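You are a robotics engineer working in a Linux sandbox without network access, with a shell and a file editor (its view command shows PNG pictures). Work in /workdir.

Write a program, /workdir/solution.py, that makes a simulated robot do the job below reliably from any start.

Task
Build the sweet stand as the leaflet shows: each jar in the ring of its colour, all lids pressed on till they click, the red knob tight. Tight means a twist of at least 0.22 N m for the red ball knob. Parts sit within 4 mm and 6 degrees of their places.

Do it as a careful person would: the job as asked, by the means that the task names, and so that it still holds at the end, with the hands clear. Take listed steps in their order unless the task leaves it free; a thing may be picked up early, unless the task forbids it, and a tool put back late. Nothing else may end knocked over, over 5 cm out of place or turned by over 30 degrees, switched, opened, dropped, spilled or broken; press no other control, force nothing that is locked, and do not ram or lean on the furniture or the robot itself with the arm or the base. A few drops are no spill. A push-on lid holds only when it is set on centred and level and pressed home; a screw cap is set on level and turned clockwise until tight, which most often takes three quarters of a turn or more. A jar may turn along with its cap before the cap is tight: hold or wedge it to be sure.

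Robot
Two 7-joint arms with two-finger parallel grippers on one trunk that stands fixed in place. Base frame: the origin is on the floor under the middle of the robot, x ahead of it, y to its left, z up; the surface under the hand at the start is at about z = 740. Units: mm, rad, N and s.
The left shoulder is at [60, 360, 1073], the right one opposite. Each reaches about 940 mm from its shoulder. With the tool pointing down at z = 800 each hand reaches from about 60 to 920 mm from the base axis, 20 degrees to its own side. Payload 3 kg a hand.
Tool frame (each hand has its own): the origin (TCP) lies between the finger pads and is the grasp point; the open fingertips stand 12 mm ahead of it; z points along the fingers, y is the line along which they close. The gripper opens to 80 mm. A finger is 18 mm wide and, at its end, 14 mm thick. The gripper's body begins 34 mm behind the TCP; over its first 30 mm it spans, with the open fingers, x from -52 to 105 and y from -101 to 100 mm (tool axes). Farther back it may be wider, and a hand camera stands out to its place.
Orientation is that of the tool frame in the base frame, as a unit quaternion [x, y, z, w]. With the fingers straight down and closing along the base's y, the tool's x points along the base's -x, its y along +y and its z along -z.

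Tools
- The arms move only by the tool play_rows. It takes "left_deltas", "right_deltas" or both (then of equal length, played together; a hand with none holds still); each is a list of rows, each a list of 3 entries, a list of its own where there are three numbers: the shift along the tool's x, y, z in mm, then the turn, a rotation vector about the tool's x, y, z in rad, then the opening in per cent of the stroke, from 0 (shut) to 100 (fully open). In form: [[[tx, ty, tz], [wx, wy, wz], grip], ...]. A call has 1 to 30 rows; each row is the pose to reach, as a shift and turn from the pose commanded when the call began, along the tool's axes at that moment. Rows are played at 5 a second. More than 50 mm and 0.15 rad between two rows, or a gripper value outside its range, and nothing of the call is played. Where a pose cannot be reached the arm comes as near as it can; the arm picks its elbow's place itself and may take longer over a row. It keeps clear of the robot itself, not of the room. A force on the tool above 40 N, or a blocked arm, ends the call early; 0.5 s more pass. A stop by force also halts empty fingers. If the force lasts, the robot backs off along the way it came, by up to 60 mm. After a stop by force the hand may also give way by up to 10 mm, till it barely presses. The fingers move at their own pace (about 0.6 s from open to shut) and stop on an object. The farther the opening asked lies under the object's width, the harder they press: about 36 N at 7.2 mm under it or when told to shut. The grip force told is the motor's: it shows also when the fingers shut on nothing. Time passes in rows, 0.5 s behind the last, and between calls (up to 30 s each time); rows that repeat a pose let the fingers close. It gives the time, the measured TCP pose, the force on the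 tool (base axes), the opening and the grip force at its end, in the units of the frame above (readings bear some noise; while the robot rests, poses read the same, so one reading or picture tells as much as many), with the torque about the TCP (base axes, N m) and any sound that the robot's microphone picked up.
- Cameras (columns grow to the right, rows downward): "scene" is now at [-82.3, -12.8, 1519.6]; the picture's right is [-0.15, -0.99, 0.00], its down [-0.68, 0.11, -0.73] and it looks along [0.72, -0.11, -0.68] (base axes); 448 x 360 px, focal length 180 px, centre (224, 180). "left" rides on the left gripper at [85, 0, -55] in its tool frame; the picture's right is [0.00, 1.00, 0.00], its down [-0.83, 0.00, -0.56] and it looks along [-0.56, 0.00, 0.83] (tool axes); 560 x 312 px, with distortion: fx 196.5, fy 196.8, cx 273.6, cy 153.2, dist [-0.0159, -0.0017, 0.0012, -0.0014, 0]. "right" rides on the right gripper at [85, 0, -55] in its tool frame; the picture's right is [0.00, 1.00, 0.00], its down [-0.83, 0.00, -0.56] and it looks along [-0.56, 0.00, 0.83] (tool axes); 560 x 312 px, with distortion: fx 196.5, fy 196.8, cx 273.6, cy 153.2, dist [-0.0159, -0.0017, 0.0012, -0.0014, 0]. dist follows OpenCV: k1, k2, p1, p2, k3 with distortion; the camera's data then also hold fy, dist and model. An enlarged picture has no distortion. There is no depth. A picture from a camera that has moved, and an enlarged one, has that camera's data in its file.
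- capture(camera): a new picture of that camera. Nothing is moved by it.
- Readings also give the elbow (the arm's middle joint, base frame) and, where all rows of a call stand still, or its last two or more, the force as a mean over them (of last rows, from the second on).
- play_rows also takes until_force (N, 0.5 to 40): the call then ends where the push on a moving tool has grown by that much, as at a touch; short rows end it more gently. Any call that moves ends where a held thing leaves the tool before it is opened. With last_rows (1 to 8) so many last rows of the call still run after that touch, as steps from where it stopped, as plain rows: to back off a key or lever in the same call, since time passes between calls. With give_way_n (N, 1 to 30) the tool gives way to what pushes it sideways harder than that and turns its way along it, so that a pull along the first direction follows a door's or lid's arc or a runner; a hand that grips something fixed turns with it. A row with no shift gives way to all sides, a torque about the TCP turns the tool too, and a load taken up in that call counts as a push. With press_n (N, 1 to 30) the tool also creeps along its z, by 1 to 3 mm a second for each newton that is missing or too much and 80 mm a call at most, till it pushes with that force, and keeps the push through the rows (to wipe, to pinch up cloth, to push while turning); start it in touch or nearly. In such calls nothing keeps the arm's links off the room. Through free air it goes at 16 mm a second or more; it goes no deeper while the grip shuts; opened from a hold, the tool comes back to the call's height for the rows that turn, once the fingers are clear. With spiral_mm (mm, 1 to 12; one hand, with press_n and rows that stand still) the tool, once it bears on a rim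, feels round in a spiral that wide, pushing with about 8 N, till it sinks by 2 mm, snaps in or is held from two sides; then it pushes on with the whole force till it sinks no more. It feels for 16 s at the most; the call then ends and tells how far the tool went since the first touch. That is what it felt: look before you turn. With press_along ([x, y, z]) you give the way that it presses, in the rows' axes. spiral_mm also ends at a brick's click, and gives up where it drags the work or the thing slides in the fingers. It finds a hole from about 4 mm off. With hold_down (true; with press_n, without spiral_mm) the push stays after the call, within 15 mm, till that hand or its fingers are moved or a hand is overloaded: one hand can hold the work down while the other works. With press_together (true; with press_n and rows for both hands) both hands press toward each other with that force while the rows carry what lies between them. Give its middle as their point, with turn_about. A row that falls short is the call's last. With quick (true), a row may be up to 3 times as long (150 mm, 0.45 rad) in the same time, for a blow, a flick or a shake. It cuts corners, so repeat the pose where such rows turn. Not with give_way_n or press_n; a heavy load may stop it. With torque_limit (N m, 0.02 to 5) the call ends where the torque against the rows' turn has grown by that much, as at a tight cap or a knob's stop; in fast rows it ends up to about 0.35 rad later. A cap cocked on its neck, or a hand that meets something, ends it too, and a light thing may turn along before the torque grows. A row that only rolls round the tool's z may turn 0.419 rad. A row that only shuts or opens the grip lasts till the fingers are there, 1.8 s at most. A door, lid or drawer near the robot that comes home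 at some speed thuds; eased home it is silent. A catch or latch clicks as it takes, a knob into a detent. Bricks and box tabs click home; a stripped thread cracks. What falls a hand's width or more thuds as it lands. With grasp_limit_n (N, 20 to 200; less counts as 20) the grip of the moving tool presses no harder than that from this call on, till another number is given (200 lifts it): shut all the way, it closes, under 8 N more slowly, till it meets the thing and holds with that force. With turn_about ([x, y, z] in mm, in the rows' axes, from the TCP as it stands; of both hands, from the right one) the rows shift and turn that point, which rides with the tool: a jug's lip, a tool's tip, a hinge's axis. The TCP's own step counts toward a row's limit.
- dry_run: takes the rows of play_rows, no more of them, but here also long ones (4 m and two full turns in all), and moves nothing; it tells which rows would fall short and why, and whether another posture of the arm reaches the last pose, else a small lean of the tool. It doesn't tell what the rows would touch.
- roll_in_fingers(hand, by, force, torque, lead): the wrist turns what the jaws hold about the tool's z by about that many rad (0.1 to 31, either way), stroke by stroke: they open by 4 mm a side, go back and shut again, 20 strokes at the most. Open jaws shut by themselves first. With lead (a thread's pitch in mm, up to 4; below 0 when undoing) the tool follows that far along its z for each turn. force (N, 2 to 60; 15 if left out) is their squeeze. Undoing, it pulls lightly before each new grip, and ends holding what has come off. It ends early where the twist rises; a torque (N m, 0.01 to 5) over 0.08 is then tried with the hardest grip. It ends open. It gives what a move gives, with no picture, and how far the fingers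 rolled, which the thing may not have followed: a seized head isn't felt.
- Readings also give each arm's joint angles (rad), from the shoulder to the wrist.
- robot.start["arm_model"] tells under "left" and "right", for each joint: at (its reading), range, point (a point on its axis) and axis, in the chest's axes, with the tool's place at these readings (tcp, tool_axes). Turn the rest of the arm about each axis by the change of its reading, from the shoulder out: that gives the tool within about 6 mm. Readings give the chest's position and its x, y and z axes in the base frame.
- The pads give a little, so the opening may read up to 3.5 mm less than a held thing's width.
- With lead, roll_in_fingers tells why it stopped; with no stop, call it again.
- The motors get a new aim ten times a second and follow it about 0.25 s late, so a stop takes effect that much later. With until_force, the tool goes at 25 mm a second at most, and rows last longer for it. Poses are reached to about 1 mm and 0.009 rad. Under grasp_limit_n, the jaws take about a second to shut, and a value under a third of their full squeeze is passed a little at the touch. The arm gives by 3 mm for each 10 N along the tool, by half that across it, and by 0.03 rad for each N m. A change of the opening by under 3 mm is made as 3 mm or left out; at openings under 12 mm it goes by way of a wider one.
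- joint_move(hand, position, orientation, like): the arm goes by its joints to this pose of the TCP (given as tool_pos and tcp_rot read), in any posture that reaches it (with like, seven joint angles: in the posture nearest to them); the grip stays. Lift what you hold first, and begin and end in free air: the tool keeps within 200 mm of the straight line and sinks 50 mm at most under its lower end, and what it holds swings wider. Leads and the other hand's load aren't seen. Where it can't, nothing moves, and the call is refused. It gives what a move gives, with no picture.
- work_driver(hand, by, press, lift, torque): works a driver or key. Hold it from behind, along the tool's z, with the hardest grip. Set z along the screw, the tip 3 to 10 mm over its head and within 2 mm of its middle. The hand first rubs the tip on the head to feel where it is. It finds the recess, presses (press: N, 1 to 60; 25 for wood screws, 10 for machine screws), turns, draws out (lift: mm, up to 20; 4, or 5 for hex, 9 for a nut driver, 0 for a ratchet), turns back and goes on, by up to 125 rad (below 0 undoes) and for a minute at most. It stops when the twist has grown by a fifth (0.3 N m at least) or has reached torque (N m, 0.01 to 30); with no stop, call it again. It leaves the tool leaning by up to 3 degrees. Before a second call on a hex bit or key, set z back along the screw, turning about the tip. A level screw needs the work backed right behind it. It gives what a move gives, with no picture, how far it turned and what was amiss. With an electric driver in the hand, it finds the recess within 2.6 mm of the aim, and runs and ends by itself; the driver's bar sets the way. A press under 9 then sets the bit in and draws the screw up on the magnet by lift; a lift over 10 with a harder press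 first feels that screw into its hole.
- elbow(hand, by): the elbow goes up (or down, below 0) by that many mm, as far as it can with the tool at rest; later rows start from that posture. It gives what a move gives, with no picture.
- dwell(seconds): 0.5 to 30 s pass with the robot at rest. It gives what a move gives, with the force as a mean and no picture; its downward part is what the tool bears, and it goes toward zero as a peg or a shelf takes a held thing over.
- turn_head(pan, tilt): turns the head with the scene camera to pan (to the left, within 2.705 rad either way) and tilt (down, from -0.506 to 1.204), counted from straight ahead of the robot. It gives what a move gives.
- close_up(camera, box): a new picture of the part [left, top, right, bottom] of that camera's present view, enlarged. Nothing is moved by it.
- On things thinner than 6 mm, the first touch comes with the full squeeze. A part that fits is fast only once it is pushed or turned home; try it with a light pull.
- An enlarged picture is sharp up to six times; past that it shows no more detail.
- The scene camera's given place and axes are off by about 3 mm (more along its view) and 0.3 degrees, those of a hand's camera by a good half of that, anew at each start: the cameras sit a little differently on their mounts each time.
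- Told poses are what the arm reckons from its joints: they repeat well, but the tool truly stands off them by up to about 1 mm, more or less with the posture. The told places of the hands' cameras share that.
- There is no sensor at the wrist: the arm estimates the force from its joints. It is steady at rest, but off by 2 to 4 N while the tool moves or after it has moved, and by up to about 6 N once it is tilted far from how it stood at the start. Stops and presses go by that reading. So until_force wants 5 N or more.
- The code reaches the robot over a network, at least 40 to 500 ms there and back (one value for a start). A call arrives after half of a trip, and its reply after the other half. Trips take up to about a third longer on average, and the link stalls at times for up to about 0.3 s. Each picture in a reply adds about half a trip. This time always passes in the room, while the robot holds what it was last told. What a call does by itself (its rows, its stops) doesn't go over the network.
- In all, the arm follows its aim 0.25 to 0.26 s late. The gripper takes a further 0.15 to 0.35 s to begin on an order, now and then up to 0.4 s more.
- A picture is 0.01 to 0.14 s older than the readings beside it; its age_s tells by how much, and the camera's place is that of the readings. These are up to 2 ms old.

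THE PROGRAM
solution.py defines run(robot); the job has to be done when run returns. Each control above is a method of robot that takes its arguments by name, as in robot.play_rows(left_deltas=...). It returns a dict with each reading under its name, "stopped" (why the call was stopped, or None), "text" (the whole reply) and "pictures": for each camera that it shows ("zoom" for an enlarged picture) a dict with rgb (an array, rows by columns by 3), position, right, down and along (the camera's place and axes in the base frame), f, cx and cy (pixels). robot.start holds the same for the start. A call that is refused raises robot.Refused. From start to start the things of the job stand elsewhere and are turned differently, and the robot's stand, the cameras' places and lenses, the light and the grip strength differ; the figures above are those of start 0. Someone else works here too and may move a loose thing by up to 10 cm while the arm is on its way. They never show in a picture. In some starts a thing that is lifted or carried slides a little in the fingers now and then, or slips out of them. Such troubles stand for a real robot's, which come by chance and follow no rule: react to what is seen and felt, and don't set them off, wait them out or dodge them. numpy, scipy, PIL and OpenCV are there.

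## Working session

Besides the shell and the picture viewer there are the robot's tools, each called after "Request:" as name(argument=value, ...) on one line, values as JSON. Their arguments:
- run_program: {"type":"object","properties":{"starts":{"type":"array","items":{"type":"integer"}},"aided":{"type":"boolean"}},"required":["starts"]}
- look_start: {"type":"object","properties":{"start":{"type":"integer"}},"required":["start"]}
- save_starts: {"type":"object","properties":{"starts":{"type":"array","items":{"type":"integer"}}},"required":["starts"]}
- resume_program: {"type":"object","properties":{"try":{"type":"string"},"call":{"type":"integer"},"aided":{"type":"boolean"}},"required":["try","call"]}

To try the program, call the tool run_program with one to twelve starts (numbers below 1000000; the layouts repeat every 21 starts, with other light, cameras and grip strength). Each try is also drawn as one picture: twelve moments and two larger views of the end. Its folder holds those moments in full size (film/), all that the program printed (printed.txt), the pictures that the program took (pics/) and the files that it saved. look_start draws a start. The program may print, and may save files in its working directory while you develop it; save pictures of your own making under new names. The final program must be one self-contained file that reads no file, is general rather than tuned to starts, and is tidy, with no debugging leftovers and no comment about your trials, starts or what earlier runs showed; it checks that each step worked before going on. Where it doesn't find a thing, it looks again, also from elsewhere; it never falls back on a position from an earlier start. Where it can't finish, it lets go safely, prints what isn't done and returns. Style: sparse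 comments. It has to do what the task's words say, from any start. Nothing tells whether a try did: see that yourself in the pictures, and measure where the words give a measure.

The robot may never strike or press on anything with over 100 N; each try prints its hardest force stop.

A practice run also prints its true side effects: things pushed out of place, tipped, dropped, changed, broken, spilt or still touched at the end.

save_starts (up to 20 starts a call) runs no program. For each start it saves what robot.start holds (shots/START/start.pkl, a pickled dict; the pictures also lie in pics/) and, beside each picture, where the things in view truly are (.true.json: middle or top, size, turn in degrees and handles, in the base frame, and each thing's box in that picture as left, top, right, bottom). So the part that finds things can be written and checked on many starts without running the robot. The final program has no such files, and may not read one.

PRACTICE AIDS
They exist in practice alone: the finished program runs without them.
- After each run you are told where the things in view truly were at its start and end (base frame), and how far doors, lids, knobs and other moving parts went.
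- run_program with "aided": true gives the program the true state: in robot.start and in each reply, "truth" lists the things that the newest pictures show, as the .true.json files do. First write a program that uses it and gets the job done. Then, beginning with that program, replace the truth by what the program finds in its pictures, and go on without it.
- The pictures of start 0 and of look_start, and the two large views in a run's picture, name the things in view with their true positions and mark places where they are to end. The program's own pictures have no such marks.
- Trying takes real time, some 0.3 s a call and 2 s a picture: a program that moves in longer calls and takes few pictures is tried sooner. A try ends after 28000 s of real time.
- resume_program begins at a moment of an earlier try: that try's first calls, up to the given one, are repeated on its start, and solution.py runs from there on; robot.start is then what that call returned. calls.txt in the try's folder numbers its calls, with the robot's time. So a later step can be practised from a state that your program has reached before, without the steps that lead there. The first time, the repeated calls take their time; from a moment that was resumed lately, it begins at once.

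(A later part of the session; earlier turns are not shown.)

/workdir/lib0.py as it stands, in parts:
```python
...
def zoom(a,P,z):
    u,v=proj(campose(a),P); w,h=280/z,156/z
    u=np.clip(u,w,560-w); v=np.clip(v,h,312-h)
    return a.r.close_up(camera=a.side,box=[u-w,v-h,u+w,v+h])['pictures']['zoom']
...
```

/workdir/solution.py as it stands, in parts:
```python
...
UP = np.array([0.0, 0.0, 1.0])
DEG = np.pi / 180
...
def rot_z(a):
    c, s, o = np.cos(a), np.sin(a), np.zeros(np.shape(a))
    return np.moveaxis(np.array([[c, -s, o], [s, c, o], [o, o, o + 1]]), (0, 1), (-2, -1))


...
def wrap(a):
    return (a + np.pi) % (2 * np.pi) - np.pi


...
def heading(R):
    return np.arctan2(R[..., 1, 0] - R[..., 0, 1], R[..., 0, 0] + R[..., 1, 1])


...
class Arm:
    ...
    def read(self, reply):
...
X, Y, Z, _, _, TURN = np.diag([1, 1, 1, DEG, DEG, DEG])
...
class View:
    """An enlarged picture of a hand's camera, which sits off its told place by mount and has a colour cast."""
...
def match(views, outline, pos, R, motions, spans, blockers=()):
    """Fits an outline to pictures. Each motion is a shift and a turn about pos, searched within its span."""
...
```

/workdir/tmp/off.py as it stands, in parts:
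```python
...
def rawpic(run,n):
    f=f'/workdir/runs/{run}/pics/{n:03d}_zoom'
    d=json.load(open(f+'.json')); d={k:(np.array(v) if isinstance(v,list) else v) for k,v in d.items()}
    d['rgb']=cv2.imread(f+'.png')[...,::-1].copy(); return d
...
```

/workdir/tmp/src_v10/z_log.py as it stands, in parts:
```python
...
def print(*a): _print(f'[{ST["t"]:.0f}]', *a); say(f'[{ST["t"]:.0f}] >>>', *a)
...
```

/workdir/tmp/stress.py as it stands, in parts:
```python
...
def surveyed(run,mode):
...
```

View /workdir/tmp/ends.png

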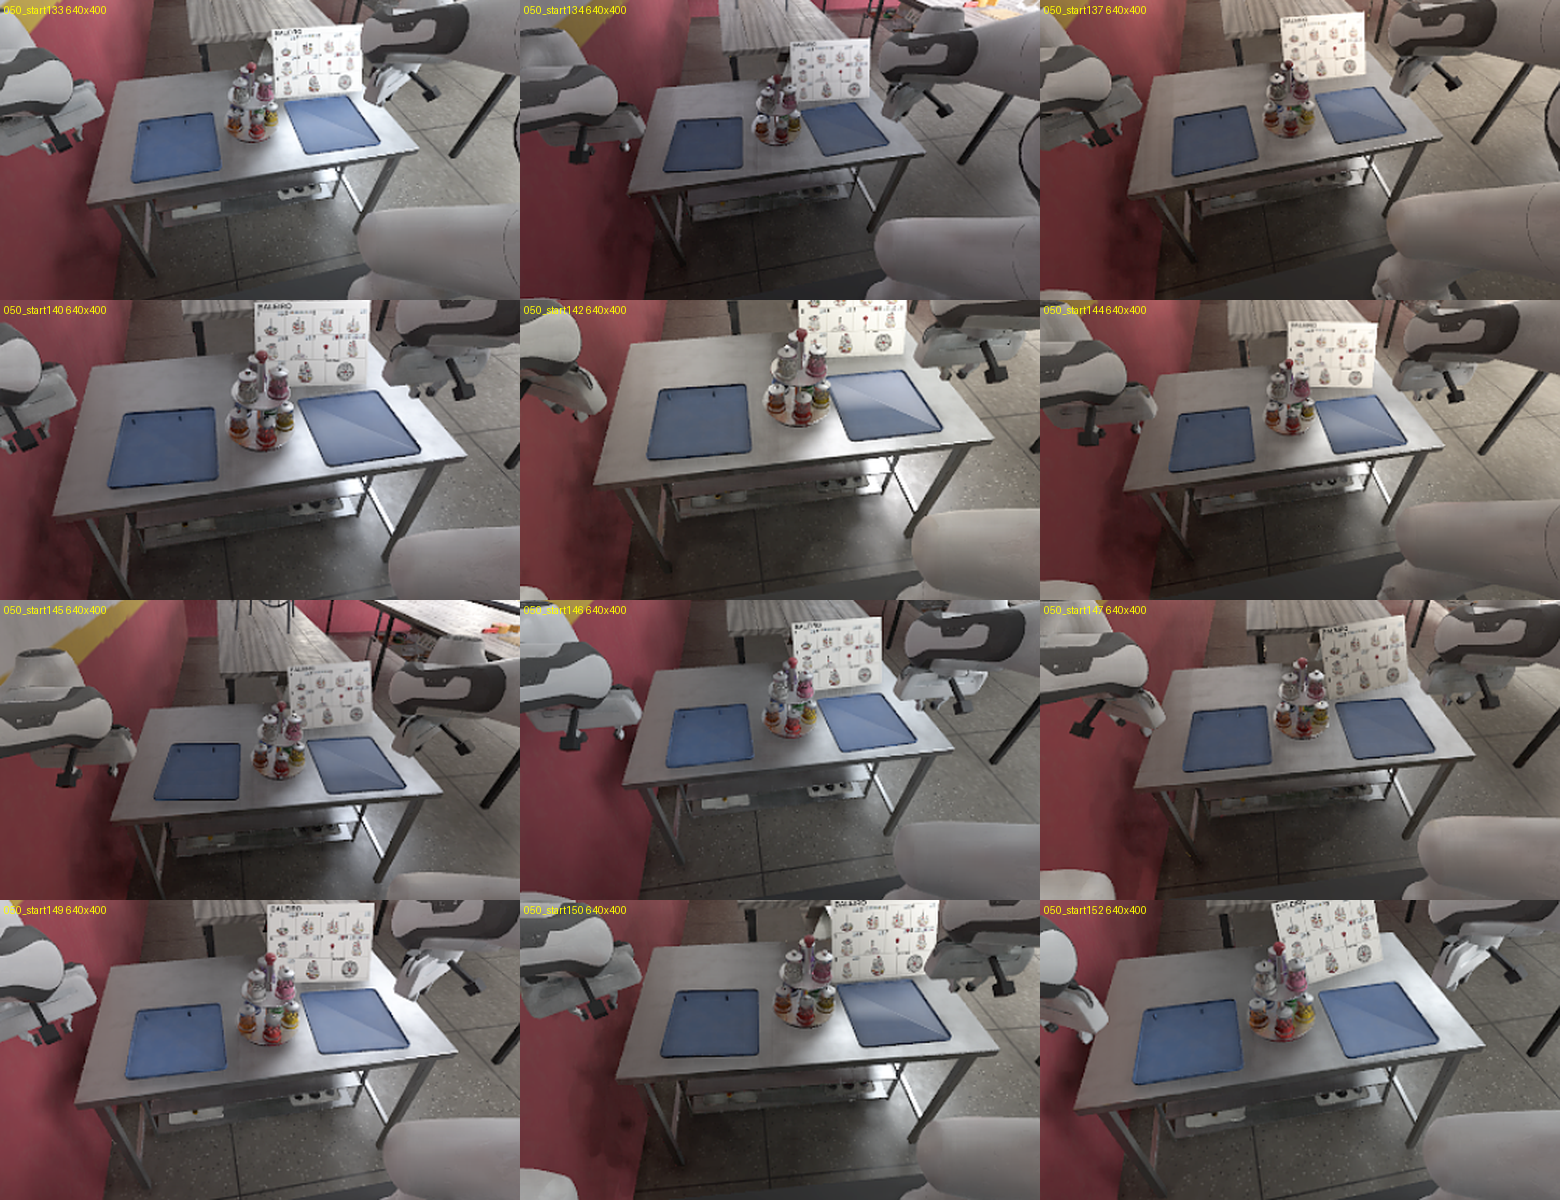

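View /workdir/tmp/srch.png

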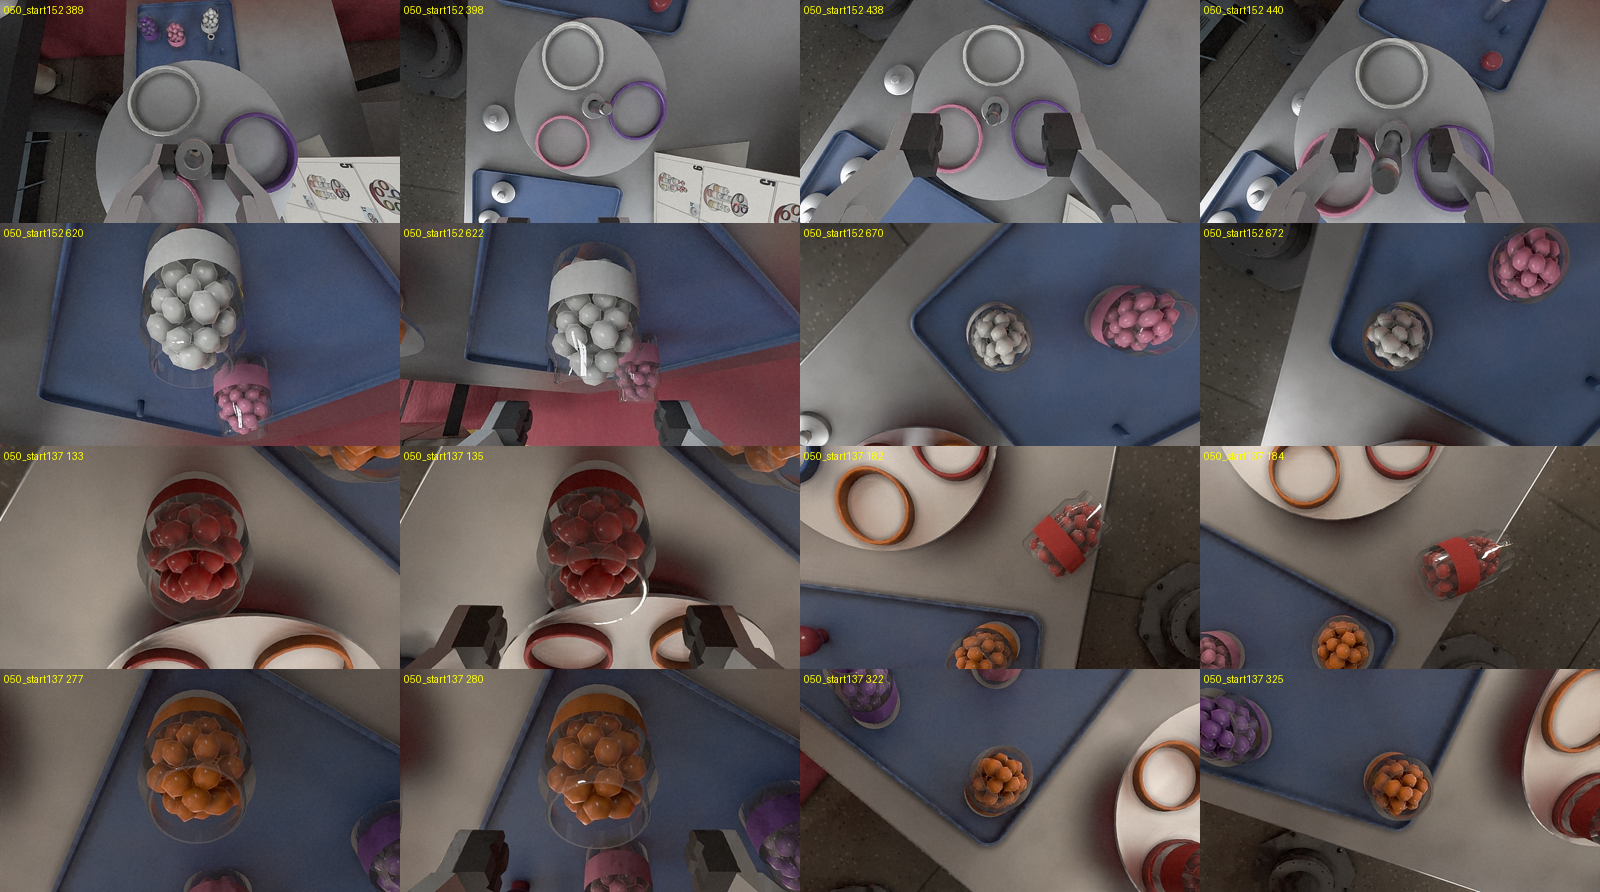

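```bash
cd /workdir; cat > tmp/t152.py <<'E'
exec(open('/workdir/tmp/stress.py').read().split("if __name__")[0])
run='050_start152'; job=surveyed(run,'none'); t=job.tier
print('base heading',round(heading(job.base.R)/DEG,1),job.base.pos)
ns=sorted(int(f.split('/')[-1].split('_')[0]) for f in glob.glob(f'/workdir/runs/{run}/pics/*zoom.png'))
for n in [n for n in ns if n==398 or 436<=n<=480]:
    v=View(rawpic(run,n),job.right.mount,job.right.cast)
    fits=[match([v],t.outline,job.base.pos+161*UP,rot_z(a*DEG)@job.base.R,[X,Y,TURN],(3,3,5)) for a in range(-20,21,5)]
    f=max(fits,key=lambda f:f.share)
    if f.share>.5: print(n,'share %.2f'%f.share,'offset',(f.pos-job.base.pos)[:2],'turn %.1f'%(wrap(heading(f.R)-heading(job.base.R))/DEG))
E
python3 tmp/t152.py; echo; grep -n "#" solution.py; grep -nE "open\(|pickle|truth|time\.sleep|imwrite|TODO|debug" solution.py; awk 'length>120' solution.py | wc -l; python3 -m pyflakes solution.py 2>&1 | head
```

```text
base heading -1.8 [ 731.85 -142.52  740.  ]
398 share 0.87 offset [0.55 0.07] turn 3.9
438 share 0.62 offset [0.85 1.03] turn 4.3
440 share 0.53 offset [0.33 0.2 ] turn 4.4
457 share 0.88 offset [ 0.8  -0.65] turn -0.2

428:# Colours are differences of the logarithms of red, green and blue from their mean.
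444:# An outline is rows of point, tangent, outward direction and the tone that falls off outward (ANY: not known).
567:    share: float  # of the visible outline that lies on edges
568:    points: int = 0  # of the outline that are visible
638:    height: float  # over the foot
640:    opening: float  # on the way in
641:    slop: float = 0.067  # how far askew a lying part may be to the jaws
642:    over: float = 0.0  # the axis of a lying part, so that the fingertips clear a tray's rim
650:    shape: tuple  # cylinders as radius, bottom, top
651:    grasps: tuple = ()  # the surest first
652:    pitches: tuple = ()  # how the fingers may lean when the part is fitted
653:    rise: float = 0  # height over its place from which it comes straight down
654:    rests: tuple = ()  # tilts at which it may lie after a fall
655:    rough: tuple = ()  # further grasps for when it lies
656:    proof: float = 0.52  # share of its outline by which it is known in a search
687:        self.seat = None  # where it was last meant to go
688:        self.on_stand = False  # rides with the base
690:        self.astray = False  # has to be looked for round its last place
997:UNSEEN = [(760, -170, 110, TABLE, 1015), (780, 150, 200, TABLE, 875)]  # kept clear of till the table has been seen
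1004:    height: float  # of the pads over the foot
0
python3.13: No module named pyflakes
```

```bash
cd /workdir && cmp solution.py tmp/solution_v10.py && echo same && python3 -m py_compile solution.py && wc -l solution.py && grep -nE "open\(|pickle|truth|imwrite|np\.save|np\.load|\.json" solution.py | head; grep -n "#" solution.py | wc -l
```

```text
same
1741 solution.py
20
```

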